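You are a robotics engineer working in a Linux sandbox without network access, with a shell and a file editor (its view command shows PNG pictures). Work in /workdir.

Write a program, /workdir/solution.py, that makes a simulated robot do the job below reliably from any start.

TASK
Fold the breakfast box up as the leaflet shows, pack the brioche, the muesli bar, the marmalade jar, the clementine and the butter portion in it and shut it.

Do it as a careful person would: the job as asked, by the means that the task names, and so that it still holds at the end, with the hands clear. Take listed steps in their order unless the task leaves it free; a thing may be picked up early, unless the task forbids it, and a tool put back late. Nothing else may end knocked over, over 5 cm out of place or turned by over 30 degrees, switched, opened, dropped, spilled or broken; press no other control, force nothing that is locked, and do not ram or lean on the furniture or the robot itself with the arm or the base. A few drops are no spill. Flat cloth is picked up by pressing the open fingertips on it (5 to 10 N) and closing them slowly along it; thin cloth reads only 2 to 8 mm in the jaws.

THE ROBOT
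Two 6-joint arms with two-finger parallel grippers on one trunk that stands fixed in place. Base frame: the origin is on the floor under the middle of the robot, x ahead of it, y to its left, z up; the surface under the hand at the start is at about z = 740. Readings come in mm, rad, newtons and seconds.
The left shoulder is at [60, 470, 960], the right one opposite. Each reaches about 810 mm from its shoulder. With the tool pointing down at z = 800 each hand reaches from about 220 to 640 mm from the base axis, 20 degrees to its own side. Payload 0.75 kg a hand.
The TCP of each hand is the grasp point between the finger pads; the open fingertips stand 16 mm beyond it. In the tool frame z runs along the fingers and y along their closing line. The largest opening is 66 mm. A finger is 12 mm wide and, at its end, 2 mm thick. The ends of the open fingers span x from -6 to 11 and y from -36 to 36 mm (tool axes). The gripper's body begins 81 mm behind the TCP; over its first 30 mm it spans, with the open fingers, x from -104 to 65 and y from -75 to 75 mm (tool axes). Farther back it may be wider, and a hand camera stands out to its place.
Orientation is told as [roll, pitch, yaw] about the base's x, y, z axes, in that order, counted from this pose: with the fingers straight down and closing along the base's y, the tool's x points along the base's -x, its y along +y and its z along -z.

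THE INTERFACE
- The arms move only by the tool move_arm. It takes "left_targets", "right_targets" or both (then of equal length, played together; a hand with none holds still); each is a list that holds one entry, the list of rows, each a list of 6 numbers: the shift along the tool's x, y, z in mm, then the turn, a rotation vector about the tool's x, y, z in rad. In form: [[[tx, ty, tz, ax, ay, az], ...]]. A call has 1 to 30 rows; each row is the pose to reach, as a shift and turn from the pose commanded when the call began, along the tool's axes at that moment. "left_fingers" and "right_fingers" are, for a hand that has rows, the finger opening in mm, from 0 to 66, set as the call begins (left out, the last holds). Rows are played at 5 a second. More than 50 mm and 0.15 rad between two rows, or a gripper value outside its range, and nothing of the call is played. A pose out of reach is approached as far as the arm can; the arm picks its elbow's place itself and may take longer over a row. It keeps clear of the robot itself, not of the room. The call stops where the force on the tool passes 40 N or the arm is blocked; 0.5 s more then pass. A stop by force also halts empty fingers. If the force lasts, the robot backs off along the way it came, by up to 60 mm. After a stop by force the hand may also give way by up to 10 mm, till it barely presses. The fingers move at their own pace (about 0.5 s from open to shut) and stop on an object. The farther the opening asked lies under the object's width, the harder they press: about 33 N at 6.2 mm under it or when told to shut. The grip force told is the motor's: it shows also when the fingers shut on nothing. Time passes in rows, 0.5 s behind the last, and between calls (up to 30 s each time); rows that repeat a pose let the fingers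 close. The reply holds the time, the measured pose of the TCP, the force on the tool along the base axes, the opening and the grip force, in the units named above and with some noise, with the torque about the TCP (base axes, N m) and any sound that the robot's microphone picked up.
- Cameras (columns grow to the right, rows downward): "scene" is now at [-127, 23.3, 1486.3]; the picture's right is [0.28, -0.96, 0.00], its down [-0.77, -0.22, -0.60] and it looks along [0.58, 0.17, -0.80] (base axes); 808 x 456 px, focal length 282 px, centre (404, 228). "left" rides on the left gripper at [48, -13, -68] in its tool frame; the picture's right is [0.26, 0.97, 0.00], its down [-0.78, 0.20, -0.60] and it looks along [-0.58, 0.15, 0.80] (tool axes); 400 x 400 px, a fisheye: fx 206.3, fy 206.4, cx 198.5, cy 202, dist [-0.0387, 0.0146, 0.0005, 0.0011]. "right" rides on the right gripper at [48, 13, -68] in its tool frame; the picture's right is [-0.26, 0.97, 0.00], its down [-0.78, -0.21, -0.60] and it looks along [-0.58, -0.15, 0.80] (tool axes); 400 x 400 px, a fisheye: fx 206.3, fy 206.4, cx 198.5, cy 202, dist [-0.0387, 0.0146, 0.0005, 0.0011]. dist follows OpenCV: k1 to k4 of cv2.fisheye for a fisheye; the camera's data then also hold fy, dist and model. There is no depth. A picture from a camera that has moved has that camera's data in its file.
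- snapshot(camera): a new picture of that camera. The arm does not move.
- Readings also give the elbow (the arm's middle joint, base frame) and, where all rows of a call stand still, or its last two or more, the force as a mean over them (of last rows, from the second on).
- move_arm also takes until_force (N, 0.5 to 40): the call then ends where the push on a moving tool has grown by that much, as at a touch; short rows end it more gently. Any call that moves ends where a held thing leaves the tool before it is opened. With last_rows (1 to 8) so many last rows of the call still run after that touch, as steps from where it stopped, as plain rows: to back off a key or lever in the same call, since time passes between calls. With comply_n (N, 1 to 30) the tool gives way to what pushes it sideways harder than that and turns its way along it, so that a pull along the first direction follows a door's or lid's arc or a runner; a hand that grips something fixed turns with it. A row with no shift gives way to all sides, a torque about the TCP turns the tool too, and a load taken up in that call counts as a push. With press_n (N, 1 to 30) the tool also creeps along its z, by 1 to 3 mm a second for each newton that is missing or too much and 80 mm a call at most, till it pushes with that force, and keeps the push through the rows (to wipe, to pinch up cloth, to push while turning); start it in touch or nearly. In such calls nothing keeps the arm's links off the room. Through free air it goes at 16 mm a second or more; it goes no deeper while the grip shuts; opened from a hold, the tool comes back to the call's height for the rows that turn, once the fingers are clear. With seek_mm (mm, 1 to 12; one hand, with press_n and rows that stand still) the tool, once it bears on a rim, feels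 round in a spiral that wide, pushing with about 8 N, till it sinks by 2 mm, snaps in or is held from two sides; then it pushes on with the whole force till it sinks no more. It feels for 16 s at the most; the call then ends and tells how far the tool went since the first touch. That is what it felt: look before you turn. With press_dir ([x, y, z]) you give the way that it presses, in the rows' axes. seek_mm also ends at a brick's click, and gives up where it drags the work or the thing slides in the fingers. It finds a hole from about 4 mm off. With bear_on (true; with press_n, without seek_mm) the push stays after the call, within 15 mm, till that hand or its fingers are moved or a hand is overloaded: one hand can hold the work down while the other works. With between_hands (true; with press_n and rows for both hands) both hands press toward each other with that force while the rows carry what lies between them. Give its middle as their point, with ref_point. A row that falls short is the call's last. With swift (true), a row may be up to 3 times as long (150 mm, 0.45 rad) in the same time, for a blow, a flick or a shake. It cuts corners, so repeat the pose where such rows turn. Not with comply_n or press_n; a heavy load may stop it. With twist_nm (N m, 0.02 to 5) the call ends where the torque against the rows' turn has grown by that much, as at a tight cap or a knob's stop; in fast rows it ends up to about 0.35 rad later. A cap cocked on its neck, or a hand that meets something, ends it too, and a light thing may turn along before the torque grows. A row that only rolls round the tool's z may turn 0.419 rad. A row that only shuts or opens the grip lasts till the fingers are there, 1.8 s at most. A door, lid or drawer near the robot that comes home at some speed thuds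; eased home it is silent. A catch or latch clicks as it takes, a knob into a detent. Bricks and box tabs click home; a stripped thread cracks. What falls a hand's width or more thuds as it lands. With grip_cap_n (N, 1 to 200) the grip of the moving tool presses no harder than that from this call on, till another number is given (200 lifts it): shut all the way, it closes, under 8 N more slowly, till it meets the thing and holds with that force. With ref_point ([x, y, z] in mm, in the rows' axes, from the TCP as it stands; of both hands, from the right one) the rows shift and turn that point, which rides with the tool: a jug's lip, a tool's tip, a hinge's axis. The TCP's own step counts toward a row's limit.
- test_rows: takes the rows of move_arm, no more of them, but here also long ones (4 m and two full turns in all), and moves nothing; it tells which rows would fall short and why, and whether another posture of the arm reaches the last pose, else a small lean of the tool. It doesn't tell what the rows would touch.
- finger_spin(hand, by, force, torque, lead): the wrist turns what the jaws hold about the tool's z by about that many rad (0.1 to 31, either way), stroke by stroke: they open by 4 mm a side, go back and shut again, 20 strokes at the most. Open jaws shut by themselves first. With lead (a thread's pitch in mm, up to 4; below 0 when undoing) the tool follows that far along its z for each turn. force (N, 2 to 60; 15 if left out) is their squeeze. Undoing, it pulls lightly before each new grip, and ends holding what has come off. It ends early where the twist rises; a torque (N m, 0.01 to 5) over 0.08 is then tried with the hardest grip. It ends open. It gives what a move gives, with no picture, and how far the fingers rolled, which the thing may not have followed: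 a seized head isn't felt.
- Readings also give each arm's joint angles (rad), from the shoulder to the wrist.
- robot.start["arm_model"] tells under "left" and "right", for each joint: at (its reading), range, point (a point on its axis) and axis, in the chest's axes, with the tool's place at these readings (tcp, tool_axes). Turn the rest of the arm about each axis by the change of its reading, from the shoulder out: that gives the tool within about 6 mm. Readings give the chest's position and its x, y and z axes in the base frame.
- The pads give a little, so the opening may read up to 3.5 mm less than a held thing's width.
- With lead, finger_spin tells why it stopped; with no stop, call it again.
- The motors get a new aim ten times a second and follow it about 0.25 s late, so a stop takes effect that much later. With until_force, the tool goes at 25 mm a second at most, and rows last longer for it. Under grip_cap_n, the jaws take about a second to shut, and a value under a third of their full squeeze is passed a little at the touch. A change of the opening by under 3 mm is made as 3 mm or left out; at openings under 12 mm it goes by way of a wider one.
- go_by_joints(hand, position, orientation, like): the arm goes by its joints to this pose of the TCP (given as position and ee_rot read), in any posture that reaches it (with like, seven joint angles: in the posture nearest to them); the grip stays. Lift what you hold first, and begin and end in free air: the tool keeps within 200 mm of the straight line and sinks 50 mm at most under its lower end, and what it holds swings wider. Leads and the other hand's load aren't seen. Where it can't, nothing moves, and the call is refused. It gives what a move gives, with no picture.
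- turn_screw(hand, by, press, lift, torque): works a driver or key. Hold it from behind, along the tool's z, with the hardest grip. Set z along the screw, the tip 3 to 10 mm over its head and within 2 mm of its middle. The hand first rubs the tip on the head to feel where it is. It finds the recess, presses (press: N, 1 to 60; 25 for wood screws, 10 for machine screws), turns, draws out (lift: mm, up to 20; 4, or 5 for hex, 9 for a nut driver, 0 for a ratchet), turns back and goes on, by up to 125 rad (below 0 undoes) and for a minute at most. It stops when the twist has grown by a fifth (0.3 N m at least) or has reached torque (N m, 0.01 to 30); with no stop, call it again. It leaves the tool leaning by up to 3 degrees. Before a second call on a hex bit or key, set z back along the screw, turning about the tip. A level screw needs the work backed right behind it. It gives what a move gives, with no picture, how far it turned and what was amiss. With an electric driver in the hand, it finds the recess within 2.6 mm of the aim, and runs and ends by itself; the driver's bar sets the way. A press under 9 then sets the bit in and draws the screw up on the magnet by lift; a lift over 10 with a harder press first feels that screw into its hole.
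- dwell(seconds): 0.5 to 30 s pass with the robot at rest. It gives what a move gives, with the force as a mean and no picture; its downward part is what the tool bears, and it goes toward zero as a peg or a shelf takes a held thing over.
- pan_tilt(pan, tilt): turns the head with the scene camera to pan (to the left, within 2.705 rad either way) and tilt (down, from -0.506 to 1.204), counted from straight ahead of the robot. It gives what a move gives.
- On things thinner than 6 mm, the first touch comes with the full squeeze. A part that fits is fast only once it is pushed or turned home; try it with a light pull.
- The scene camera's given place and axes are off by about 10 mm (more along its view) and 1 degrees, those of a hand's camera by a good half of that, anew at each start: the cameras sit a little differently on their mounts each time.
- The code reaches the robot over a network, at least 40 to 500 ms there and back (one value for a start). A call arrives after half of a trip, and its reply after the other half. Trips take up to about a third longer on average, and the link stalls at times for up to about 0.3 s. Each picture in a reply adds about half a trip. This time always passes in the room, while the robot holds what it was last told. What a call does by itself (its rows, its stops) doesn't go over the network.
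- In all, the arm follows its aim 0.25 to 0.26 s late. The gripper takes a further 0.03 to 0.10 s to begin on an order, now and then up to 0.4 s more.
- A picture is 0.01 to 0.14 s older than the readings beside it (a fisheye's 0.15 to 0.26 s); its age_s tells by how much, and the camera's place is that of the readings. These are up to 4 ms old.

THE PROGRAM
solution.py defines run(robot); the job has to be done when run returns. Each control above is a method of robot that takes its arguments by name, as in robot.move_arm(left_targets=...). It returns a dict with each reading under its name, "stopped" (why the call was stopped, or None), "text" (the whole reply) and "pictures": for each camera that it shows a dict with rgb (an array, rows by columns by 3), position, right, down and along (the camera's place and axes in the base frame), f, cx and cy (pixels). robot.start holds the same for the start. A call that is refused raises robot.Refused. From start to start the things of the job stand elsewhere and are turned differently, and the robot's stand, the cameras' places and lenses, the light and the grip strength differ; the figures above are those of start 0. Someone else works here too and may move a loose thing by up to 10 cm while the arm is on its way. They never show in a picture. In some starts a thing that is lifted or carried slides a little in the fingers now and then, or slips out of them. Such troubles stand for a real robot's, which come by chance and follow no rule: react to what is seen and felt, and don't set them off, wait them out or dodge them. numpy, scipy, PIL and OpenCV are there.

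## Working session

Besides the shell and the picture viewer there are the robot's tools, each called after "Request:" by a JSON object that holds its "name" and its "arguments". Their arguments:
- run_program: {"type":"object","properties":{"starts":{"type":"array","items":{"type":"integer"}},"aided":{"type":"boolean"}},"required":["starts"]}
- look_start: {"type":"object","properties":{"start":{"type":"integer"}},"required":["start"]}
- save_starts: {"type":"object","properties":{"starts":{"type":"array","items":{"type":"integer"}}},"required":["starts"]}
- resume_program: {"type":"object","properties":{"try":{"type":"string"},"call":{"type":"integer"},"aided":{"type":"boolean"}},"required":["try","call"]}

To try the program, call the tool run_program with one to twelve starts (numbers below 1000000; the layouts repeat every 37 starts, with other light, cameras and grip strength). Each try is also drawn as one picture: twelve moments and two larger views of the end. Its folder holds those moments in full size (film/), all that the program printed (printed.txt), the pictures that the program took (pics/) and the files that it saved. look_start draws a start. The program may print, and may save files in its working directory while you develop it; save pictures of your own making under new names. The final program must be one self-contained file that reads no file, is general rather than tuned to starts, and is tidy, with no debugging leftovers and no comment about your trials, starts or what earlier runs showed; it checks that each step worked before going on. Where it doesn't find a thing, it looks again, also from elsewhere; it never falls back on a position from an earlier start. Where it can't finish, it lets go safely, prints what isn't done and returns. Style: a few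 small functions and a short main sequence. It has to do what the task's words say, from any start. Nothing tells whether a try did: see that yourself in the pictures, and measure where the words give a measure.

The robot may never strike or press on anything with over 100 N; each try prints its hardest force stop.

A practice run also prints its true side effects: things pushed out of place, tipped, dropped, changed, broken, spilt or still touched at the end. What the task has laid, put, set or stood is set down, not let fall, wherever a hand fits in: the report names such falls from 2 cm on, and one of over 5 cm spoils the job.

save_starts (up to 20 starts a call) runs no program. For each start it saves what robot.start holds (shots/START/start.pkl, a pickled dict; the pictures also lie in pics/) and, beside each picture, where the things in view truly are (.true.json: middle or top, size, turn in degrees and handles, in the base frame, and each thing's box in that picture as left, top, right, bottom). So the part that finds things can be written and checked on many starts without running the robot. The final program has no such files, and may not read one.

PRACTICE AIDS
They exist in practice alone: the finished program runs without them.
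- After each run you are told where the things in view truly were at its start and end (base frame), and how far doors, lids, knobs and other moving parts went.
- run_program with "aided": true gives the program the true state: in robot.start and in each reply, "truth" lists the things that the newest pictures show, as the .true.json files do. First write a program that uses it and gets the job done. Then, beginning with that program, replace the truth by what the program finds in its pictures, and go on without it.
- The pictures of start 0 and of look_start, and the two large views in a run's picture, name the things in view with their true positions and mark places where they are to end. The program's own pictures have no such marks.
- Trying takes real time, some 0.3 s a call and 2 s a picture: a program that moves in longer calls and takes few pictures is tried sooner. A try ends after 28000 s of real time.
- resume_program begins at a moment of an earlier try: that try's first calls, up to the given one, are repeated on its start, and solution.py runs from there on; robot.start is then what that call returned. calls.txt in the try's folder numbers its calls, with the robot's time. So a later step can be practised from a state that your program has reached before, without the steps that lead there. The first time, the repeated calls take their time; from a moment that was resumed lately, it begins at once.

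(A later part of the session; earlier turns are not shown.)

```bash
cd /workdir; cat dev/p3_room.py; cat dev/p9_run.py
```

```text
# ---------------------------------------------------------------- room to work in

HAND = np.array([(x, y, z, 1) for xs, w, zs in (((-32, 24), 75, (-86, -112)), ((-108,), 22, (-101, -151)),
                                                ((61,), 28, (-72, -110)), ((-45, 45), 45, (-260,)))
                 for x in xs for y in (-w, w) for z in zs], float).T
LEAFLET_WIDTH, LEAFLET_HEIGHT, LEAFLET_SLOPE = 420.0, 270.0, 0.45


def platform_gap(points):
    """How far points lie from the robot's own platform, which overhangs the table."""
    return np.maximum(points[..., 0] - 190, points[..., 2] - 850)


class Room:
    """What stands round the box: the leaflet, the table with the wall on its right, and the food."""

    def __init__(self, leaflet, table):
        self.leaflet, self.table, self.food = leaflet, table, breakfast()

    @property
    def loose(self):
        return [food for food in self.food if not food.packed]

    def gap(self, points):
        x, y, z = np.moveaxis(apply(inv(self.leaflet), points), -1, 0)
        leaflet = np.maximum(np.maximum(LEAFLET_SLOPE * z - x, np.abs(y) - LEAFLET_WIDTH / 2), z - LEAFLET_HEIGHT)
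        return np.minimum(leaflet, apply(inv(self.table), points)[..., 1])

    def eases(self, arm, path, on_card=True):
        """For each way round of the hand: 1 or more if the path is comfortable, under 0 if it can't be done."""
        out, path = [], np.concatenate([backed(path[..., :1, :, :], 60), path], -3)
        inset, _, height = np.moveaxis(apply(inv(self.table), path[..., :3, 3]), -1, 0)
        backing = np.minimum(np.where(height < 4, inset / 15 - 1.3, np.inf), (path[..., 0, 3] - 250) / 25) + 3 * (not on_card)
        for flip in FLIPS:
            points = np.swapaxes((path @ flip)[..., :3, :] @ HAND, -1, -2)
            gap = np.minimum(np.minimum(self.gap(points) - 5, platform_gap(points)), 20 * (points[..., 2] - TABLE - CARD))
            q = arm.joints_for(path @ flip)
            slack, jump = np.minimum(q - Q_LOW, Q_HIGH - q).min(-1), np.abs(np.diff(q, axis=-2)).max((-1, -2)) > 4
            out.append(np.min([slack / 0.16, gap.min(-1) / 15, backing], (0, -1)) - 3 * jump)
        return np.array(out)

    def ease(self, arm, path):
        return self.eases(arm, path).max(0)

    def easiest(self, box, arm, *plans):
        return max(plans, key=lambda plan: min(self.ease(arm, plan(box)), 1))

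    def footing(self, box, frames):
        """Like ease, for the box lying at each of these frames."""
        points = Box(np.eye(4), box.angles).points(3) @ np.swapaxes(frames[:, :3, :3], 1, 2) + frames[:, None, :3, 3]
        gap = np.minimum(self.gap(points) - 8, np.where(points[..., 2] > TABLE + 8, platform_gap(points), np.inf))
        score = np.minimum(gap.min(1) / 15, apply(inv(self.table), points[:, :12])[..., 0].min(1) / 30)
        return np.minimum(score, np.maximum(0.7 + nearest(self.loose, points).min(1) / 100, 0.6))

    def best_frame(self, box, tasks, turns, later):
        """Where the box should lie for these tasks: each is an arm and the plans that it can choose from."""
        frames = np.array([box.frame] + [pose((x, y, TABLE), rz(a * DEG)) for x in range(320, 521, 15)
                                         for y in range(-340, 61, 20) for a in turns])
        score = np.minimum(self.footing(box, frames), self.footing(box.folded(later), frames)).clip(None, 1)
        for arm, *plans in tasks:
            alive = score > min(score.max() - 1, -0.7)
            frames = frames[alive]
            eases = [self.ease(arm, frames[:, None] @ plan(Box(np.eye(4), box.angles))) for plan in plans]
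            score = np.minimum(score[alive], np.max(eases, 0))
        way = np.linalg.norm((frames - box.frame)[:, :2] * (200, 0, 0, 1), axis=(1, 2))
        return frames[np.argmax(score - way / 1500 - 0.2 * (way > 0))]

    def swept(self, box, goal, tasks):
        """The points, low over the table, that the box passes on its way to a goal and the hands in their tasks there."""
        points, there = [Box(blend(box.frame, goal, t), box.angles).points() for t in np.linspace(0, 1, 8)], Box(goal, box.angles)
        hand = np.concatenate([HAND[:3].T * (1, y, 1) * size for y, size in grid(np.linspace(-1, 1, 7), (0.4, 0.7, 1))])
        for arm, *plans in tasks:
            path = self.easiest(there, arm, *plans)(there)
            points += [apply(T @ FLIPS[np.argmax(self.eases(arm, path))], hand) - 10 * UP for T in path]
        points = np.concatenate(points)
        return points[points[:, 2] < TABLE + 65]


def stand_clear(job):
    """Lets go with both hands and takes them away, twice over in case one is in the other's way."""
    for arm in job.body.arms[::-1] * 2:
        with suppress(Trouble, job.body.robot.Refused):
            if arm.tip[2, 3] < TABLE + 200:
                let_go(job, arm, min(66, arm.opening + 22))
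            job.body.retire(arm)


def attempt(job, step, tries=3):
    """Does a step, beginning anew where it has got to if there is trouble. Tells whether it is done."""
    for _ in range(tries):
        try:
            step(job)
            return True
        except (Trouble, job.body.robot.Refused) as trouble:
            print("Trouble:", trouble)
        stand_clear(job)
        if job.box:
            job.box = track(job.box, [job.view()], {})
    return False


STEPS = (("find the box and the food", Job.survey), ("fold the sides up", raise_sides), ("fold the ears in", fold_ears),
         ("fold and latch the front wall", fold_front), ("fold the back wall up", raise_back),
         ("fold the lid's wings and flap", fold_lid_edges), ("pack the food", pack), ("shut the lid", shut_lid))


def run(robot):
    job = Job(robot)
    for done, (_, step) in enumerate(STEPS):
        if not attempt(job, step):
            print("Not done:", "; ".join(what for what, _ in STEPS[done:]))
            return
    print("The box is folded, packed and shut.")
```

```bash
cd /workdir; cat dev/p5_fold.py; cat dev/p2b_food.py
```

```text
# ---------------------------------------------------------------- plans: paths of a hand, given the box

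def outward(name):
    """The signs of x and y in the part of the blank where this panel's crease lies."""
    return np.sign(PANELS[name][1])


def turning(box, name, hand, angles):
    return np.array([box.crease(name) @ bent(a) @ hand for a in angles])


def plan_slide(box):
    return np.array([box.frame @ pose((0, -70, CARD), DOWN)])


def plan_lift_ear(ear):
    """One fingertip stands at the ear's crease, the other takes its end by the edge, and the hand rolls."""
    x, y = outward(ear)
    return lambda box: turning(box, ear, across((28, -25 * x * y, 0.5), 3), range(0, 53, 4))


def plan_lever(ear):
    """The lifted ear, taken across its width, is the lever that gets its side off the table."""
    x, y = outward(ear)
    return lambda box: turning(box, PANELS[ear][0], across((29.4, 123 * x * y, 5.5)), range(0, 57, 4))


def plan_roll_side(side):
    """One fingertip stands in the crease, the other finger lies against the side's edge, and the hand rolls."""
    return lambda box: turning(box, side, across((29 * np.cos(box.angles[side] * DEG) - 1, 0, 2.5)), range(0, 51, 5))


def plan_fold(name, hand, start, end):
    return lambda box: turning(box, name, hand, np.linspace(box.angles[name] if start is None else start, end, 25))


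def plan_hold(name, hand):
    return lambda box: turning(box, name, hand, [box.angles[name]])


def plan_side(side):
    """The box is lifted on the way, so that a bent ear can pass the panel under it."""
    lifts = [pose(UP * z) for z in np.interp(np.linspace(88, 145, 25), (92, 120, 129, 136), (0, 10, 10, 0))]
    return lambda box: lifts @ plan_fold(side, gripping(36, 0, 180), 88, 145)(box)


def plan_ear(ear):
    x, y = outward(ear)
    return plan_fold(ear, gripping(34, -40 * x * y, 90 * x * y), None, 150)


# ---------------------------------------------------------------- handling the box

def arrive(job, arm, plan, opening, back=60, flip=None, look=True):
    """Brings a hand before the start of a plan, looks at the box from there and gives the path as it then is."""
    if flip is None:
        flip = FLIPS[np.argmax(job.room.eases(arm, plan(job.box)))]
    job.body.travel(arm, backed(plan(job.box)[0] @ flip, back), opening)
    if look:
        job.look(arm)
    return plan(job.box) @ flip


def take_panel(job, arm, plan, flip=None, ranges={}):
    """Grips a panel by its faces at the start of a plan and gives the path."""
    for _ in range(3):
        path = arrive(job, arm, plan, 32, flip=flip)
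        if job.body.move(arm, [backed(path[0], 30), path[0]], 12):
            job.body.grip(arm, 0, rows=1)
        if 1.0 < arm.opening < 14:
            return path
        rp(job.body, 'no card', arm)
        let_go(job, arm, 32)
        job.look(arm, ranges)
    raise Trouble("the fingers find no card")


def let_go(job, arm, opening=26, back=60):
    job.body.withdraw(arm, [arm.aim, arm.aim, backed(arm.aim, back)], 15, opening)


def look_back(job, arm, ranges={}):
    """Looks at the box from a hand that has let go of it. If it hangs on a fingertip, it is lowered and rocked free."""
    box, clear = job.box, arm.aim
    for rock in (12, 16, 20):
        if job.look(arm, ranges):
            return
        job.body.move(arm, [raised(clear, -35) @ pose(R=ry(a * rock * DEG)) for a in (0, 1, -1, 1, -1, 0)] + [clear], 10); rp(job.body, 'ROCKED', arm)
        job.box = box
    job.look(arm, ranges)


def place_box(job, tasks, handles, turns=range(-42, 29, 7), later={}):
    """Moves the box, by the best of these handles, to where the arms can do these tasks and later folds have room."""
    body, room, arm = job.body, job.room, job.body.right
    job.locate_food([job.view()])
    for _ in range(3):
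        eases = [room.ease(arm, plan(job.box)) for plan in handles]
        plans = [plan for plan, ease in zip(handles, eases) if ease >= min(0.2, max(eases))]
        goal = room.best_frame(job.box, tasks + [(arm, *plans)], turns, later)
        clear_way(job, room.swept(job.box, goal, tasks))
        if np.allclose(goal, job.box.frame):
            return
        way = np.array([blend(job.box.frame, goal, t) for t in np.linspace(0, 1, 12)]) @ inv(job.box.frame)
        eases = [room.eases(arm, way @ plan(job.box)[0]) for plan in plans]
        best = np.argmax([min(e.max(), 1) for e in eases])
        hand = handles[plans[best]](job, arm, plans[best], FLIPS[np.argmax(eases[best])])[0]
        lift, force = (0, -8 * UP) if plans[best] is plan_slide else (2, 0 * UP)
        body.move(arm, [(raised(blend(job.box.frame, goal, t) @ inv(job.box.frame) @ hand, lift), force)
                        for t in np.linspace(0, 1, 6)], 10)
        job.box.frame = goal
        let_go(job, arm, min(66, arm.opening + 22))
        look_back(job, arm)


def press_blank(job, arm, plan, flip):
    path = arrive(job, arm, plan, 50, flip=flip)
    job.body.move(arm, [backed(path[0], 15), path[0]], 10)
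    return path


def lift_ear(job, ear):
    body, arm, press = job.body, job.body.right, -13 * UP
    for _ in range(6):
        path = arrive(job, arm, plan_lift_ear(ear), 66)
        crease = job.box.crease(ear)
        landing = pose(crease[:3, 0] * 3) @ path[0]
        body.move(arm, [raised(landing, 10)], free=True)
        body.move(arm, [landing, (landing, -4 * UP)], 4)
        path = raised(path, np.clip(arm.tip[2, 3] - landing[2, 3], -3, 4))
        rocking = [pose(-crease[:3, 0]) @ turn(path[0, :3, 3], crease[:3, 1], -a * DEG) @ path[0] for a in np.linspace(0.5, 3, 9)]
        body.move(arm, [(rocking[0], press)], 4)
        smooth = body.move(arm, [(T, press) for T in rocking], 4, 30, grip_cap_n=5); rp(body, 'pinch', arm)
        smooth &= body.move(arm, [(raised(T, i / 6), press * min(1, 1.6 - i / 10)) for i, T in enumerate(path[1:])], 4); rp(body, 'roll', arm)
        job.box.angles[ear] = 24 if arm.opening > 40 else 3
        body.wait(2)
        body.withdraw(arm, [raised(arm.aim, z) for z in (4, 6, 8)] + [raised(path[-5], 60)], 15, 66)
        look_back(job, arm, {ear: (0, 45)})
        if job.box.angles[ear] > 16:
            return
        press = press - UP * (2 if smooth else -3)
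    raise Trouble(f"the {ear} doesn't come off the table")


def take_ear(job, arm, plan, flip=None):
    """Grips a lifted ear across its width at the start of a plan and gives the path."""
    for _ in range(3):
        path = arrive(job, arm, plan, 66, 70, flip)
        job.body.move(arm, [backed(path[0], 45), path[0]], 10)
        job.body.grip(arm, 30, 14, rows=4)
        if arm.opening > 36:
            return path
        let_go(job, arm, 66)
    raise Trouble("the fingers find no ear")


def lever_side(job, ear):
    body, arm, side = job.body, job.body.right, PANELS[ear][0]
    for _ in range(4):
        if job.box.angles[ear] <= 16:
            lift_ear(job, ear)
        place_box(job, [(arm, plan_roll_side(side)), (arm, plan_side(side))], {plan_lever(ear): take_ear})
        path = take_ear(job, arm, plan_lever(ear))
        body.move(arm, [(T, -3 * UP) for T in path], 6)
        body.wait(3)
        job.box.angles[side] = 27
        away = raised(backed(path[-1], 3), 2)
        body.withdraw(arm, [away] * 4 + [backed(away, 45), backed(path[4], 80)], 12, 66)
        look_back(job, arm, {side: (0, 45), ear: (-10, 45)})
        if job.box.angles[side] > 14:
            return
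    raise Trouble(f"the {side} side doesn't come off the table")


def flatten_ear(job, ear):
    """Pushes the lever back in line with its side, where it won't jam."""
    body, arm, (x, y) = job.body, job.body.right, outward(ear)
    R = (job.box.crease(PANELS[ear][0]) @ across((0, 0, 0), -15))[:3, :3]
    path = arrive(job, arm, lambda box: np.array([pose(apply(box.crease(ear) @ bent(a), (45, -22 * x * y, 1.5)), R)
                                                  for a in (45, 20, -8)]), 0, 20, look=False)
    body.move(arm, list(path), 6); rp(body, 'poke', arm)
    body.wait(2)
    body.withdraw(arm, [path[0], backed(path[0], 40)], 30)
    job.box.angles[ear] = 6


def roll_side(job, side):
    body, arm = job.body, job.body.right
    for _ in range(6):
        angle, span = job.box.angles[side], 58 * np.cos(job.box.angles[side] * DEG)
        if angle > 46:
            return
        path = arrive(job, arm, plan_roll_side(side), min(66, span + 16), 75)
        body.move(arm, [backed(path[0], 15), (path[0], -3 * UP)], 8)
        body.grip(arm, span - 5, 12)
        body.move(arm, [(T, -6 * UP) for T in path], 5); rp(body, 'rolled', arm)
        body.wait(3)
        job.box.angles[side] = rest = 0.62 * (angle + 41)
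        body.move(arm, list(path[max(1, round((rest - angle) / 5)):][::-1]), 8)
        let_go(job, arm, min(66, span + 16), 75)
        look_back(job, arm, {side: (10, 70)})
    raise Trouble(f"the {side} side doesn't come up")


def crease_side(job, side):
    """Bends a side far inward and holds it there, so that it springs back to about upright."""
    body, arm = job.body, job.body.right
    for enough in (81, 79, 75):
        roll_side(job, side)
        path = arrive(job, arm, plan_side(side), 52)
        start = pose(apply(job.box.crease(side) @ bent(job.box.angles[side]), (36, 0, 0)), path[0, :3, :3])
        body.move(arm, [backed(start, 40), start], 12)
        body.move(arm, [blend(start, path[0], t) for t in np.linspace(0, 1, 7)], 12, 0, grip_cap_n=10)
        body.grip(arm, 0, rows=1); rp(body, 'shut', arm)
        if body.move(arm, [(T, -2 * max(0, i - 20) * UP) for i, T in enumerate(path)], 10):
            body.wait(5); rp(body, 'low', arm)
        body.move(arm, list(path[::-2]), 10)
        let_go(job, arm)
        job.box.angles.update({side: 86, side + " front ear": -5, side + " back ear": -5})
        job.look(arm, {side: (40, 100)})
        if job.box.angles[side] > enough:
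            return
    raise Trouble(f"the {side} side doesn't stay up")


def side_handles(*sides):
    return {plan_hold(side, gripping(38, 0, 180)): take_panel for side in sides}


def raise_side(job, ears):
    """Raises the side that has the handiest of these ears, or the one that is already begun."""
    def merit(ear):
        begun = max(job.box.angles[ear], job.box.angles[PANELS[ear][0]]) > 14
        return begun, min(1, job.room.ease(job.body.right, plan_lift_ear(ear)(job.box)))
    ear = max(ears, key=merit)
    side = PANELS[ear][0]
    if job.box.angles[side] <= 14:
        lever_side(job, ear); mark(job, 'flatten ' + side)
        flatten_ear(job, ear)
    crease_side(job, side)
    job.creased.append(side)


def raise_sides(job):
    arm = job.body.right
    if max(job.box.angles.values()) <= 14:
        place_box(job, [(arm, *map(plan_lift_ear, EARS))], {plan_slide: press_blank}, place_of(job.box.frame)[2:])
    if not job.creased:
        raise_side(job, EARS)
    second = "far" if "near" in job.creased else "near"
    ears = [ear for ear in EARS if second in ear]
    place_box(job, [(arm, *map(plan_lift_ear, ears)), (arm, *map(plan_lever, ears)), (arm, plan_roll_side(second)),
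                    (arm, plan_side(second))], side_handles(*job.creased))
    raise_side(job, ears)


def plan_pin(box):
    """The left fingertips come down on the end of the blank."""
    return np.array([box.crease("front") @ across((100, 0, z), 48) @ pose(R=rz(90 * DEG)) for z in (15, 5)])


def crease_panel(job, name, plan, seconds, rest):
    """Overbends a panel and holds it, so that it springs back to about this angle."""
    body, arm = job.body, job.body.right
    if name in job.creased:
        return
    for _ in range(3):
        path = take_panel(job, arm, plan, ranges={name: (-12, 92)})
        held = body.move(arm, list(path), 12); rp(body, 'over', arm)
        if held:
            body.wait(seconds)
            body.move(arm, list(path[round(14 * (1 - max(0, job.box.angles[name]) / rest)):][::-1]), 12)
            held = arm.opening > 1.0
        job.box.angles[name] = rest
        let_go(job, arm)
        if held:
            return job.creased.append(name)
        job.look(arm, {name: (-12, 92)})
    raise Trouble(f"the {name} doesn't stay folded")


def fold_ears(job):
    body, left, right = job.body, job.body.left, job.body.right
    place_box(job, [(left, plan_pin)] + [(right, plan_ear(ear)) for ear in EARS], side_handles("near", "far"))
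    body.retire(right)
    pin = arrive(job, left, plan_pin, 50, 40, look=False)
    body.move(left, [*pin, (pin[1], -9 * UP)], 10)
    for ear in EARS:
        crease_panel(job, ear, plan_ear(ear), 4, 87)
    let_go(job, left, 50, 90)
    body.retire(left)


# ---------------------------------------------------------------- the food
# A colour is log(red / green) + i log(green / blue), with the table taken as grey.

CRUST, GREEN, GOLD, YELLOW, BLUE = 0.28 + 0.33j, -0.4 + 0.28j, 0.15 + 0.52j, 0.08 + 0.38j, -0.17 - 0.15j
PEEL = [0.55 + 0.85j, 0.45 + 0.88j]


def slab_gap(points, length, width, height, corner):
    """How far points lie outside a slab with round corners; negative inside it."""
    q = np.abs(points[..., :2]) - (length / 2 - corner, width / 2 - corner)
    return np.maximum(np.linalg.norm(np.maximum(q, 0), axis=-1) + np.minimum(q.max(-1), 0) - corner, points[..., 2] - height)


class Food:
    """A thing to pack: its slab, its place in the box, how it is gripped, how clearly it has to show from afar,
    and its coloured patches (slab, colours)."""

    def __init__(self, name, slab, slot, grip_height, squeeze, clearness, *patches):
        self.name, self.slab, self.slot, self.clearness, self.patches = name, slab, slot, clearness, patches
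        self.grip_height, self.squeeze, self.round = grip_height, squeeze, slab[0] == slab[1]
        self.frame, self.misses, self.fetched, self.packed = None, 0, False, False

    def gap(self, points):
        return slab_gap(apply(inv(self.frame), points), *self.slab)


def nearest(foods, points):
    """How far points lie from the nearest of these foods that has been seen."""
    return np.min([np.full(points.shape[:-1], 500)] + [food.gap(points) for food in foods if food.frame is not None], 0)


def breakfast():
    return [Food("muesli bar", (115, 33, 18, 2), (-10, 1, 0), 6, 4, 0.28, ((115, 35, 9, 2), [GREEN])),
            Food("butter portion", (44, 32, 16, 2), (64, -40, 90), 6, 3, 0.28, ((46, 36, 9, 2), [YELLOW, BLUE]),
                 ((44, 15, 15, 2), [BLUE])),
            Food("clementine", (52, 52, 38, 26), (-43, 50, 0), 11, 4, 0.38, ((52, 52, 19, 26), PEEL)),
            Food("marmalade jar", (40, 40, 40, 20), (42, 48, 0), 14, 9, 0.5, ((39, 39, 38, 19), [GOLD])),
            Food("brioche", (115, 52, 34, 10), (-18, -59, 0), 11, 3, 0.42, ((84, 46, 16, 19), [CRUST]))]
```

```bash
cd /workdir; cat dev/p7b_pack.py; cat dev/p2_box.py; cat dev/rep.py
```

```text
# ---------------------------------------------------------------- packing

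FINGER = ((0, 2, -6, 6), (-12, 7, -10, 8), (-24, 12, -15, 10), (-39, 19, -21, 12), (-55, 24, -26, 14))   # z, thickness, x from, to


def grasps(food, skew=False):
    """Hands that grip a food, in its frame, the widths that they grip and how awkward they are."""
    yaws = range(0, 180, 15) if food.round else (0, 90) if food.slab[0] < 50 else (0,)
    ways = grid(yaws, range(-48, 49, 6), [0] if food.round else (-14, -7, 0, 7, 14), [0], [0])
    if skew and not food.round:
        ways = grid(yaws, range(-48, 49, 12), (-14, 0, 14), (-17, 0, 17), np.array([-0.3, 0, 0.3]) * (food.slab[0] - 30))
    yaw, pitch, roll, askew, shift = ways.T
    widths = np.where(yaw == 90, *food.slab[:2])
    heights = np.maximum(food.grip_height, 3 + (widths / 2 + 6) * np.abs(roll) * DEG)
    turns = Rotation.from_euler("ZYX", np.c_[yaw + askew, pitch, roll] * DEG).as_matrix()
    hands = np.array([pose((x, 0, z + 8), R @ DOWN) for x, z, R in zip(shift, heights, turns)])
    return backed(hands, -8), widths, np.abs(ways[:, 1:]) @ (1 / 150, 1 / 50, 1 / 150, 1 / 250)


def tray_gap(box, points):
    """How far points lie outside the space between the walls, with the back wall still leaning out."""
    return slab_gap(apply(inv(box.frame), points) + (0, 12, 0), 200, 200, np.inf, 2)


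def handling(job, arm, food, frames, hands, widths, awkwardness):
    """How well an arm can hold a food at each of these frames, for each way round of the hand and each grasp."""
    poses, others = frames[:, None] @ hands, [other for other in job.room.food if other is not food]
    fingers = np.array([[(x, s * (width / 2 + 4 + y), z, 1) for z, thickness, *xs in FINGER for x in xs
                         for y in (0, thickness) for s in (-1, 1)] + list(HAND.T) for width in widths])
    scores = []
    for flip, ease in zip(FLIPS, job.room.eases(arm, np.stack([raised(poses, 40), poses], -3), False)):
        points = fingers @ np.swapaxes((poses @ flip)[..., :3, :], -1, -2)
        gap = tray_gap(job.box, points)
        gap = np.maximum(np.where(tray_gap(job.box, poses[..., None, :3, 3]) < 0, -gap, gap - 10), points[..., 2] - TABLE - 62)
        gap = np.minimum(gap, nearest(others, points)).min(-1)
        scores.append(np.minimum(np.minimum(ease * 1.5, 1 - awkwardness), 0.6 + 0.4 * np.tanh(gap / 8) - awkwardness / 2))
    return np.array(scores)


def best_transfer(job, food, arms, targets, skew=False):
    """The best way to take a food to one of these frames: score, arm, grasp, width and frame."""
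    hands, widths, _ = ways = grasps(food, skew)
    scores = np.array([handling(job, arm, food, np.array([food.frame, *targets]), *ways) for arm in arms])
    scores = np.minimum(scores[:, :, :1], scores[:, :, 1:]) + 0.1 * (scores[:, :, :1] + scores[:, :, 1:])
    arm, flip, target, grasp = best = np.unravel_index(scores.argmax(), scores.shape)
    return scores[best], arms[arm], hands[grasp] @ FLIPS[flip], widths[grasp], targets[target]


def slots(job, food):
    x, y, angle = food.slot
    return [job.box.frame @ pose((x, y, CARD), rz((angle + a) * DEG)) for a in range(0, 360, 30 if food.round else 180)]


def plan_stopover(job, food, arms, taken, onward):
    """Like best_transfer: to a place on the table, clear of these points, where the onward arm can take it again."""
    places = grid(range(280, 541, 20), range(-120, 301, 20), range(0, 360, 30))
    outline = spread(places, grid(*(np.linspace(-side / 2, side / 2, 4) for side in food.slab[:2]), [5]))
    x, y, _ = np.moveaxis(apply(inv(job.room.table), outline), -1, 0)
    clear = KDTree(taken[:, :2]).query(outline[..., :2], distance_upper_bound=150)[0].clip(0, 150)
    others = nearest([other for other in job.room.food if other is not food], outline)
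    gap = np.min([clear - 10, others, x - 10, TABLE_SIZE[1] - 15 - y, job.room.gap(outline)], (0, 2))
    upright = np.array([pose(UP * food.grip_height, DOWN)]), [food.slab[1]], 0
    reach = {arm: handling(job, arm, food, lying(places), *upright).max((0, 2)) for arm in {*arms, onward}}
    plans = []
    for arm in arms:
        worth = np.min([reach[arm] + 0.3, reach[onward], gap / 15], 0) + (gap + clear.min(1)) / 1500 - 10 * (gap < 2)
        targets = list(lying(places)[np.argsort(worth)[-24:]])
        plain = best_transfer(job, food, [arm], targets)
        plans.append(plain if plain[0] > 0.3 else best_transfer(job, food, [arm], targets[::2], True))
    return max(plans, key=lambda plan: plan[0])


def plan_packing(job, food, arms):
    """Like best_transfer: to the box if that can be done, which adds 2 to the score, else to a stopover."""
    direct = best_transfer(job, food, arms, slots(job, food))
    if direct[0] > (0.1 if food.fetched else 0.55):
        return direct[0] + 2, *direct[1:]
    return plan_stopover(job, food, arms, job.box.points(), job.body.right)


def swivel(job, food):
    """Pushes one end of a food that no hand can grip, so that it comes to point at the nearer shoulder."""
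    body, (length, width, *_) = job.body, food.slab
    arm = min(body.arms, key=lambda arm: np.linalg.norm(food.frame[:3, 3] - arm.shoulder))
    x, y, _ = np.sign(apply(inv(food.frame), arm.shoulder))
    pushes = [np.array([reaching(arm, apply(food.frame, (end * x * length * 0.3, -end * y * (width / 2 + d), 9)), tilt) @ flip
                        for d in (28, -20)]) for end in (1, -1) for tilt in (20, 35, 48) for flip in FLIPS]
    eases = np.minimum(job.room.eases(arm, np.array(pushes), False)[0], 0.6)
    if eases.max() < 0:
        return
    start, end = pushes[eases.argmax()]
    body.travel(arm, raised(start, 60), 0)
    body.move(arm, [start, end, blend(end, start, 0.2), raised(blend(end, start, 0.2), 70)], 8)
    body.retire(arm)


def carry(job, arm, food, start, end):
    """Carries a gripped food, high enough even if it slides to the fingertips. Tells whether it is still held."""
    line, others = np.linspace(start[:3, 3], end[:3, 3], 16), [other for other in job.room.food if other is not food]
    reach = food.slab[0] / 2 + 30
    obstacle = 68 if tray_gap(job.box, line).min() < reach else 42 if nearest(others, line).min() < reach else 0
    height = max(15, obstacle + food.slab[2] - food.grip_height)
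    turns = [arm.tip_at(q)[:3, :3] for q in np.linspace(*(arm.joints_for(raised(T, height)) for T in (start, end)), 16)]
    way = [pose(p + UP * height, R) for p, R in zip(line, turns)]
    held, before = arm.opening - 12, job.box.frame
    if not job.body.move(arm, way, 12, free=True, holding=True):
        return False
    if tray_gap(job.box, line[-1]) < 0:
        job.look(arm)
        end = job.box.frame @ inv(before) @ end
    return job.body.move(arm, [raised(end, height), raised(end, 6), end], 6, holding=True) and arm.opening > held


def close_in(job, food, arm, planner):
    """Brings a hand over a food till its camera sees it there. Tells whether it does."""
    height, others = 80, [other for other in job.room.food if other is not food]
    for _ in range(4):
        expected = food.frame[:3, 3]
        job.body.travel(arm, raised(food.frame @ planner(job, food, [arm])[2], height), 66)
        if not job.seek(food, job.view(arm), others, expected[:2], 120):
            height += 35
        elif np.linalg.norm(food.frame[:3, 3] - expected) < 25:
            return True
    return False


def transfer(job, food, arm, planner):
    """Takes a food to where the planner wants it. Gives the plan's score, or 0 if the food didn't get there."""
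    body = job.body
    if not close_in(job, food, arm, planner):
        return 0
    food.packed = False
    score, _, hand, width, target = planner(job, food, [arm]); print(food.name, arm.name, '%.2f' % score, place_of(food.frame).round(), place_of(target).round(), 'tilt %.0f' % (np.arccos(-hand[2, 2]) / DEG))
    if score < 0.05:
        return 0
    start, end = food.frame @ hand, target @ hand
    body.swing(arm, [arm.joints_for(raised(start, 70))], min(66, width + 18))
    body.move(arm, [raised(start, 12), start], 6)
    body.grip(arm, 0, food.squeeze, 10); fp(job, 'grip', arm, food)
    gripped = arm.opening > width - 18
    arrived = gripped and carry(job, arm, food, start, raised(end @ inv(start) @ arm.tip, 1.5))
    if arrived:
        food.frame = target
    food.packed = gripped and tray_gap(job.box, arm.tip[:3, 3]) < 15
    fp(job, 'set', arm, food)
    body.withdraw(arm, [arm.aim] * 3 + [raised(arm.aim, 80)], 8, min(66, arm.opening + 10))
    return score * arrived


def clear_way(job, taken):
    """Sets aside the food that lies where the box or the hands are about to go, at these points."""
    body, planner = job.body, partial(plan_stopover, taken=taken, onward=job.body.left)
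    for _ in range(8):
        foods = [food for food in job.room.loose if nearest([food], taken).min() < 8]
        plans = {food: planner(job, food, body.arms) for food in foods}
        food = max(plans, key=lambda food: plans[food][0], default=None)
        if food is None or plans[food][0] < 0.1:
            return
        arm = plans[food][1]
        body.retire(body.left if arm is body.right else body.right)
        transfer(job, food, arm, planner)
        body.retire(arm)
        job.locate_food([job.view()])


def plan_corners(box):
    return np.array([box.frame @ pose((x, y, 10), rz(45 * DEG) @ DOWN) for x, y in ((60, -50), (60, 50), (-40, 50), (-60, 190))])


def food_outside(job):
    """The food that is seen outside the tray. Once all has been let go over the tray, each is looked for again."""
    view = job.view()
    job.box = track(job.box, [view], {})
    return job.locate_food(job.overviews()) if job.room.loose else job.locate_food([view], job.room.food)


def pack(job):
    body = job.body
    place_box(job, [(body.right, plan_corners)], FRONT_HANDLES)
    body.retire(body.right)
    for _ in range(24):
        plans = {food: plan_packing(job, food, body.arms) for food in food_outside(job)}
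        if not plans:
            break
        food = max(plans, key=lambda food: plans[food][0] - food.misses - tray_gap(job.box, food.frame[:3, 3]) / 1000)
        score, arm, *_ = plans[food]
        if score < 0.1:
            swivel(job, food)
        else:
            score = transfer(job, food, arm, plan_packing)
            body.retire(arm)
            food.fetched = food.fetched or score > 0
        food.misses += score < 0.1
    if job.room.loose:
        raise Trouble("not packed: " + ", ".join(food.name for food in job.room.loose))


# ---------------------------------------------------------------- the box
# Its frame lies on the table under the middle of the floor: y points to the front wall, x to the far side.

TABLE, TABLE_SIZE, CARD = 740.0, (710.0, 1220.0), 3.0


def mirrored(half):
    return half + [(-x, y) for x, y in half[::-1]]


PANELS = {      # name: parent, a point of the crease, the way that the panel runs from it, outline
    "floor": (None, (0, 0), (1, 0), mirrored([(101.5, -96.6), (101.5, 96.6)])),
    "front": ("floor", (0, 96.6), (0, 1), mirrored([(101.5, 96.6), (101.5, 154.6)])),
    "top": ("front", (0, 154.6), (0, 1), mirrored([(98.7, 154.6), (98.7, 161.5)])),
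    "inner": ("top", (0, 161.5), (0, 1), mirrored([(98.7, 161.5), (95.9, 217.7), (73.7, 217.7), (73.7, 220.7),
                                                   (40.5, 220.7), (40.5, 217.7)])),
    "back": ("floor", (0, -96.6), (0, -1), mirrored([(101.5, -154.6), (101.5, -96.6)])),
    "lid": ("back", (0, -154.6), (0, -1), mirrored([(97, -337.6), (97, -154.6)])),
    "flap": ("lid", (0, -337.6), (0, -1), mirrored([(80.5, -387.8), (92.5, -337.6)])),
}
for _side, _x in (("far", 1), ("near", -1)):
    PANELS[_side] = ("floor", (101.5 * _x, 0), (_x, 0),
                     [(x * _x, y) for x, y in ((101.5, -93.2), (159.6, -93.2), (159.6, 93.2), (101.5, 93.2))])
    PANELS[_side + " wing"] = ("lid", (97 * _x, -246), (_x, 0), [(x * _x, y) for x, y in (
        (97, -331.6), (147, -311.7), (147, -216.2), (135, -192.3), (118, -169.7), (97, -159.3))])
    for _end, _y in ((" front ear", 1), (" back ear", -1)):
        PANELS[_side + _end] = (_side, (101.5 * _x, 93.2 * _y), (0, _y), [(x * _x, y * _y) for x, y in (
            (104, 93.2), (157.7, 93.2), (157.7, 133.2), (147.6, 153.3), (104, 153.3))])
EARS = "far back ear", "near front ear", "near back ear", "far front ear"


@lru_cache(1000)
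def folding(name, angle):
    _, point, way, _ = PANELS[name]
    return turn(np.array([*point, CARD / 2]), (way[1], -way[0], 0), angle * DEG)


class Box:
    """Where the box lies and how far each of its creases is bent, in degrees."""

    def __init__(self, frame, angles=None):
        self.frame, self.angles = frame, dict(angles or dict.fromkeys(PANELS, 0.0))

    def placed(self, name):
        """The motion that takes a panel from the drawing of the blank to its place."""
        parent = PANELS[name][0]
        return self.placed(parent) @ folding(name, self.angles[name]) if parent else self.frame

    def frames(self):
        return np.array([self.placed(name) for name in PANELS])

    def folded(self, angles):
        return Box(self.frame, {**self.angles, **angles})

    def outline(self, name, z=CARD / 2):
        return apply(self.placed(name), [(x, y, z) for x, y in PANELS[name][3]])

    def points(self, count=10):
        """Points spread over all panels."""
        edges = [np.linspace(P, np.roll(P, 1, 0), count, endpoint=False).reshape(-1, 3) for P in map(self.outline, PANELS)]
        return np.concatenate([E + (E.mean(0) - E) * t for E in edges for t in np.linspace(0, 1, count // 3, endpoint=False)])

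    def crease(self, name):
        """The frame of a panel's crease: y along it, x the way of the unbent panel, z out of its inner face."""
        parent, point, way, _ = PANELS[name]
        return self.placed(parent) @ pose((*point, CARD / 2), rz(np.arctan2(way[1], way[0])))


def gripping(x, y, heading):
    """A hand that holds a panel by its faces, in its crease's frame, with the fingers pointing this way (degrees)."""
    return pose((x, y, 0), rz(heading * DEG) @ np.array([[0, 0, 1], [1, 0, 0], [0, 1, 0]]))


def bent(angle):
    return pose(R=ry(-angle * DEG))


def across(p, lean=0.0, tilt=0.0, flip=1):
    """A hand in a crease's frame that closes across the crease, leaning away from it and tilted along it."""
    return pose(p, ry(lean * DEG) @ rx(tilt * DEG) @ rz(-flip * 90 * DEG) @ DOWN)
import sys, glob, json, pickle, os, re
src = ''.join(open(f'/workdir/dev/{p}.py').read() for p in 'p1_arm p2_box p2b_food p3_room p4_see p5_fold p6_front p7_lid p7b_pack p8_job p9_run'.split())
exec(src); dbg_food = rp = st = fp = lambda *a: None
np.set_printoptions(suppress=True, precision=1, linewidth=200)
class Replay(Job):
    def __init__(s, run):
        s.dir = f'/workdir/runs/{run}/pics/'; start = pickle.load(open('/workdir/shots/84/start.pkl', 'rb'))
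        s.arms = {n: Arm(n, start) for n in ('left', 'right')}
        s.given = {n: inv(a.reading) @ View(start['pictures'][n]).frame for n, a in s.arms.items()}
        s.files = {int(os.path.basename(f).split('_')[0]): f for f in glob.glob(s.dir + '*.png') if '/000_' not in f}; s.ns = sorted(s.files)
        cache = s.dir + '../cal.pkl'
        if not os.path.exists(cache):
            first = [n for n in s.ns if 'left' in s.files[n]][0]
            scene = View(s.pic([n for n in s.ns if n < first][-1])); blank, _ = find_blank(scene); shots = {}
            for name, arm in s.arms.items():
                shots[arm] = [(View(s.pic(n)), s.q(n), 66.) for n in s.ns if name in s.files[n]][:5]
            box = calibrate(scene, blank, shots)
            pickle.dump((box.frame, scene.frame, find_leaflet(scene), find_table(scene), [(a.offsets, a.mount) for a in s.arms.values()]), open(cache, 'wb'))
        F, s.head, lf, tb, cal = pickle.load(open(cache, 'rb')); s.box, s.room = Box(F), Room(lf, tb)
        for a, c in zip(s.arms.values(), cal): a.offsets, a.mount = c
    def name(s, n): return s.files[n][:-4].split('_')[-1]
    def pic(s, n): return dict(json.load(open(s.files[n][:-3] + 'json')), rgb=cv2.imread(s.files[n])[..., ::-1].copy())
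    def q(s, n): return s.arms[s.name(n)].joints(View(s.pic(n)).frame @ inv(s.given[s.name(n)]))
    def tip(s, n): return s.arms[s.name(n)].tip_at(s.q(n))
    def v(s, n):
        if s.name(n) == 'scene': return View(s.pic(n), s.head)
        a = s.arms[s.name(n)]; return View(s.pic(n), a.forward(s.q(n) + a.offsets) @ a.mount)
def overlay(view, boxes, k=2):
    im = cv2.resize(np.asarray(view.lens['rgb']), None, fx=k, fy=k, interpolation=cv2.INTER_CUBIC)
    for b, c in zip(boxes, ((0, 255, 0), (255, 0, 0), (0, 80, 255))):
        P = (view.project(contours(b, view)[2]) + .5) * k - .5
        for p in P: cv2.circle(im, tuple(np.clip(p, -9, 5000).round().astype(int).tolist()), 1, c, -1)
    if 'dist' not in view.lens:
        x, y = np.clip(P.mean(0).astype(int) - 250, 0, np.array(im.shape[1::-1]) - 500); im = im[y:y + 500, x:x + 500]
    return cv2.resize(im, (500, 500), interpolation=cv2.INTER_AREA)
def show(*ims): cv2.imwrite('/tmp/o.png', np.hstack(ims)[..., ::-1])
exec(open(sys.argv[1]).read()) if len(sys.argv) > 1 else exec(sys.stdin.read())
```

```bash
cd /workdir; cat dev/p1_arm.py
```

```text
import re
from contextlib import suppress
from functools import lru_cache, partial

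import cv2
import numpy as np
from scipy.optimize import least_squares
from scipy.spatial import ConvexHull, KDTree
from scipy.spatial.transform import Rotation

# ---------------------------------------------------------------- geometry (mm, rad)

UP = np.array([0.0, 0.0, 1.0])
DEG = np.pi / 180


class Trouble(Exception):
    """A step that cannot be completed."""


def unit(v):
    v = np.asarray(v, float)
    return v / (np.linalg.norm(v, axis=-1, keepdims=True) + 1e-12)


def rx(a):
    c, s = np.cos(a), np.sin(a)
    return np.array([[1, 0, 0], [0, c, -s], [0, s, c]])


def ry(a):
    c, s = np.cos(a), np.sin(a)
    return np.array([[c, 0, s], [0, 1, 0], [-s, 0, c]])


def rz(a):
    c, s = np.cos(a), np.sin(a)
    return np.array([[c, -s, 0], [s, c, 0], [0, 0, 1]])


def pose(p=(0, 0, 0), R=np.eye(3)):
    T = np.eye(4)
    T[:3, :3], T[:3, 3] = R, p
    return T


def inv(T):
    return pose(-T[:3, :3].T @ T[:3, 3], T[:3, :3].T)


def apply(T, points):
    return np.asarray(points, float) @ T[:3, :3].T + T[:3, 3]


def turn(point, axis, angle):
    """The rigid motion that turns about a line."""
    R = cv2.Rodrigues(unit(axis) * angle)[0]
    return pose(point - R @ point, R)


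def nudge(d):
    """A small rigid motion: a shift, and a turn given as mm at 200 mm."""
    return pose(d[:3], cv2.Rodrigues(np.asarray(d[3:6], float) / 200)[0])


def rotvec(R):
    return Rotation.from_matrix(R).as_rotvec()


def blend(A, B, t):
    R = A[:3, :3] @ cv2.Rodrigues(rotvec(A[:3, :3].T @ B[:3, :3]) * t)[0]
    return pose(A[:3, 3] + (B[:3, 3] - A[:3, 3]) * t, R)


def separation(A, B):
    """The distance and the angle between two poses."""
    return np.linalg.norm([B[:3, 3] - A[:3, 3], rotvec(A[:3, :3].T @ B[:3, :3])], axis=1)


def raised(T, dz):
    return pose((0, 0, dz)) @ T


# ---------------------------------------------------------------- arms

DOWN = np.diag([-1.0, 1.0, -1.0])
TIP = pose((4, 0, 16))                  # all hand poses are of the point between the fingertips
FLIPS = np.eye(4), np.diag([-1.0, -1.0, 1.0, 1.0])      # a hand works the same either way round
UPPER_ARM, FOREARM, WRIST, CRANK = 305.9, 300.0, 199.8, 0.196
Q_LOW = np.array([-3.05, -1.81, 0.30, -3.05, 0.12, -3.05])
Q_HIGH = np.array([3.05, 1.2217, 3.10, 3.05, 2.199, 3.05])
STIFFNESS = np.array([64.0, 265.0, 227.0, 70.0, 30.0, 10.0])     # of the joints, N m/rad


def drawn_up(q):
    """The posture near these joint angles with the hand high over the table and clear of the wall."""
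    return np.array([max(q[0], -0.3), 0.04, 1.44, 0.0, 1.66, q[5]])


def backed(T, distance):
    return T @ pose((0, 0, -distance))


class Arm:
    """One arm: its kinematics, its calibration and what it was last told."""

    def __init__(self, name, start):
        self.name, self.side = name, 1 if name == "right" else -1
        self.shoulder = np.array([60.0, -470.0 * self.side, 960.0])
        self.offsets, self.mount = np.zeros(6), MOUNTS[name]
        self.read(start)
        self.resync()

    def read(self, reply):
        R = Rotation.from_euler("xyz", reply[self.name + "_ee_rot"]).as_matrix() @ DOWN
        self.reading = pose(reply[self.name + "_position"], R)
        self.q = self.joints(self.reading)
        self.opening = reply[self.name + "_opening"]
        self.force = np.array(reply[self.name + "_contact_force"])

    def resync(self):
        """Takes the measured pose as the commanded one, as the robot does after a stop."""
        self.told, self.goal, self.checks = self.reading, self.q, 0
        self.heading, self.strain = np.zeros(6), np.zeros(6)

    def observe(self):
        """Corrects the record of the commanded pose by where the arm came to rest in free air."""
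        likely = self.forward(self.q + self.lead(self.goal))
        self.checks = 1 + self.checks * (separation(self.told, likely)[0] < 12)
        self.told = blend(self.told, likely, max(0.15, 1 / (self.checks + 0.1)))

    def elbow(self, q):
        return self.shoulder + (rz(self.side * q[0]) @ ry(q[1] + CRANK))[:, 2] * UPPER_ARM

    def forward(self, q):
        fore = rz(self.side * q[0]) @ ry(q[1] + q[2])
        R = fore @ rz(self.side * q[3]) @ ry(q[4]) @ rz(self.side * q[5])
        return pose(self.elbow(q) + fore[:, 2] * FOREARM + R[:, 2] * WRIST, R)

    def reachable(self, q):
        """The pose at these joint angles, leant about the fingertips where the shoulder's range ends."""
        T, elbow = self.forward(q), self.elbow(np.minimum(q, Q_HIGH - 0.005))
        for _ in range(4):
            forearm = apply(T, (0, 0, -WRIST)) - elbow
            T = turn((T @ TIP)[:3, 3], np.cross(T[:3, 2], forearm), (np.linalg.norm(forearm) - FOREARM) / WRIST) @ T
        return T

    def joints(self, T):
        """The joint angles for a pose of the TCP, or for a stack of poses."""
        w = T[..., :3, 3] - T[..., :3, 2] * WRIST - self.shoulder
        waist = np.arctan2(w[..., 1], w[..., 0])
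        bend = np.arccos(np.clip(((w * w).sum(-1) - UPPER_ARM ** 2 - FOREARM ** 2) / (2 * UPPER_ARM * FOREARM), -1, 1))
        lift = np.arctan2(np.hypot(w[..., 0], w[..., 1]), w[..., 2])
        lift -= np.arctan2(FOREARM * np.sin(bend), UPPER_ARM + FOREARM * np.cos(bend))
        level = (T[..., 0, :3] + 1j * T[..., 1, :3]) * np.exp(-1j * waist)[..., None]
        steep = (T[..., 2, :3] + 1j * level.real) * np.exp(-1j * (lift + bend))[..., None]
        return np.stack([self.side * waist, lift - CRANK, bend + CRANK,
                         self.side * np.arctan2(level.imag[..., 2], steep.imag[..., 2]),
                         np.arccos(np.clip(steep.real[..., 2], -1, 1)),
                         self.side * np.arctan2(steep.real[..., 1], -steep.real[..., 0])], -1)

    def tip_at(self, q):
        return self.forward(q + self.offsets) @ TIP

    def joints_for(self, tip):
        return self.joints(tip @ inv(TIP)) - self.offsets

    @property
    def tip(self):
        return self.tip_at(self.q)

    @property
    def aim(self):
        return self.tip_at(self.goal)

    def lead(self, q):
        """How far the joints trail their aim through friction and weight, on their present heading."""
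        elbow = UPPER_ARM * np.sin(q[1] + CRANK)
        hand = np.linalg.norm((apply(self.forward(q), (0, 0, -WRIST / 2)) - self.shoulder)[:2])
        load = (elbow + hand) / 1000 - 0.7
        friction = np.array([1.8, 14 + 14.4 * load, 6.6, 3.4, 3.2, 3.0])
        sag = np.array([0, -7.2 - 21.8 * load, 9.5 - 0.047 * (hand - elbow), 0, 0, 0])
        return (friction * self.heading + sag) / 1000

    def strain_for(self, q, force):
        """How far the soft joints must be aimed beyond q for the fingertips to exert this force."""
        here = self.tip_at(q)[:3, 3]
        return np.array([(self.tip_at(q + d)[:3, 3] - here) @ force for d in np.eye(6) / 1000]) / STIFFNESS

    def legs(self, path, step):
        """For each leg of a path of poses or (pose, force) pairs: the rows that it needs, its poses, its strains."""
        last, strain = self.aim, self.strain
        for point in path:
            T, force = point if isinstance(point, tuple) else (point, np.zeros(3))
            more = self.strain_for(self.joints_for(T), force) - strain
            span = max(*separation(last, T) / (step, min(0.1, step / 80)), np.abs(more).max() / 0.04)
            yield max(1, int(np.ceil(span))), last, T, strain, more
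            last, strain = T, strain + more

    def leg_steps(self, n, start, end, strain, more):
        return [(self.joints_for(blend(start, end, t)), strain + more * t) for t in np.arange(1, n + 1) / n]

    def steps(self, path, step):
        return [s for leg in self.legs(path, step) for s in self.leg_steps(*leg)]

    def swing(self, postures):
        """Steps that turn all joints evenly from the present aim through these joint angles."""
        out = []
        for start, end in zip([self.goal, *postures], postures):
            poses = [self.forward(q) for q in np.linspace(start, end, 21)]
            pace = np.max([separation(A, B) / (34, 0.115) for A, B in zip(poses, poses[1:])])
            out += [(q, np.zeros(6)) for q in np.linspace(start, end, 2 + int(20 * pace))[1:]]
        return out

    def rejoining(self, steps):
        """These steps, after a stop has put the arm off them."""
        return [tuple(s) for s in np.linspace((self.goal, self.strain), steps[0], 4)[1:-1]] + steps

    def rows(self, steps):
        """Rows of move_arm for these steps, each leading by the joints' friction."""
        base, rows = inv(self.told), []
        for q, strain in steps:
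            self.heading = np.clip(self.heading + 500 * (q + strain - self.goal - self.strain), -1, 1)
            self.goal, self.strain, wanted = q, strain, self.reachable(q + strain + self.lead(q))
            self.told = blend(self.told, wanted, 1 / max(1, *separation(self.told, wanted) / (48, 0.144)))
            D = base @ self.told
            rows.append([float(x) for x in (*D[:3, 3], *rotvec(D[:3, :3]))])
        return rows


class Body:
    """The robot: both arms and the cameras."""

    def __init__(self, robot):
        self.robot, self.reply, self.clicked = robot, robot.start, False
        self.arms = self.left, self.right = Arm("left", robot.start), Arm("right", robot.start)

    def take(self, reply):
        self.reply, self.clicked = reply, self.clicked or "click" in reply["text"]
        self.left.read(reply)
        self.right.read(reply)

    def play(self, steps, fingers={}, free=False, holding=False, **options):
        """Plays lists of steps, one for each moving arm. Tells whether they ran to their end."""
        count = max(len(s) for s in steps.values())
        steps = {arm: s + s[-1:] * (count - len(s)) for arm, s in steps.items()}
        while any(steps.values()):
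            call = dict(options)
            for arm in steps:
                call[arm.name + "_targets"] = [arm.rows(steps[arm][:30])]
                if fingers.get(arm) is not None:
                    call[arm.name + "_fingers"] = float(fingers[arm])
            self.take(self.robot.move_arm(**call))
            if not self.reply["stopped"] and "out of reach" not in self.reply["text"]:
                steps = {arm: s[30:] for arm, s in steps.items()}
                continue
            for arm in steps:
                arm.resync()
            slip = re.search(r"row (\d+).*left the tool", self.reply["text"])
            if holding or not slip:
                return False
            steps = {arm: arm.rejoining(s[int(slip[1]) - 1:]) for arm, s in steps.items()}
        if free:
            for arm in steps:
                arm.observe()
        return True

    def move(self, arm, path, step=30, fingers=None, **options):
        return self.play({arm: arm.steps(path, step)}, {arm: fingers}, **options)

    def together(self, paths, step=30, fingers={}, **options):
        """Moves both arms in step through paths of equal length."""
        steps = {arm: [] for arm in paths}
        for legs in zip(*(arm.legs(path, step) for arm, path in paths.items())):
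            for arm, leg in zip(paths, legs):
                steps[arm] += arm.leg_steps(max(other[0] for other in legs), *leg[1:])
        return self.play(steps, fingers, **options)

    def swing(self, arm, postures, fingers=None):
        """Takes an arm through these joint angles in free air."""
        done = self.play({arm: arm.swing(postures)}, {arm: fingers}, True, grip_cap_n=200)
        if not done and separation(arm.tip, arm.tip_at(postures[-1]))[0] > 40:
            raise Trouble(f"the {arm.name} arm is held up")

    def travel(self, arm, T, fingers):
        """Takes a hand to a pose by way of a drawn-up posture that clears everything on the table."""
        q = arm.joints_for(T)
        self.swing(arm, [drawn_up(arm.goal), drawn_up(q), q], fingers)

    def retire(self, arm):
        """Draws an arm up and turns it out of the way."""
        self.swing(arm, [drawn_up(arm.goal), drawn_up(np.r_[0.15, arm.goal[1:]])])

    def withdraw(self, arm, path, step=15, fingers=None):
        """Takes a hand away from its work, going on after a stop."""
        if not any(self.move(arm, way, step, fingers, grip_cap_n=200) for way in (path, path[-1:])):
            raise Trouble(f"the {arm.name} hand doesn't get clear")

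    def grip(self, arm, opening, force=200, rows=3):
        return self.play({arm: [(arm.goal, arm.strain)] * rows}, {arm: opening}, grip_cap_n=force)

    def wait(self, seconds):
        self.take(self.robot.dwell(seconds=seconds))

    def picture(self, camera):
        return self.robot.snapshot(camera=camera)["pictures"][camera]


def reaching(arm, p, tilt):
    """A hand at p that points away from its shoulder by this many degrees and closes level."""
    d = np.asarray(p) - arm.shoulder
    return pose(p, rz(np.arctan2(d[1], d[0])) @ ry(-tilt * DEG) @ DOWN)
```

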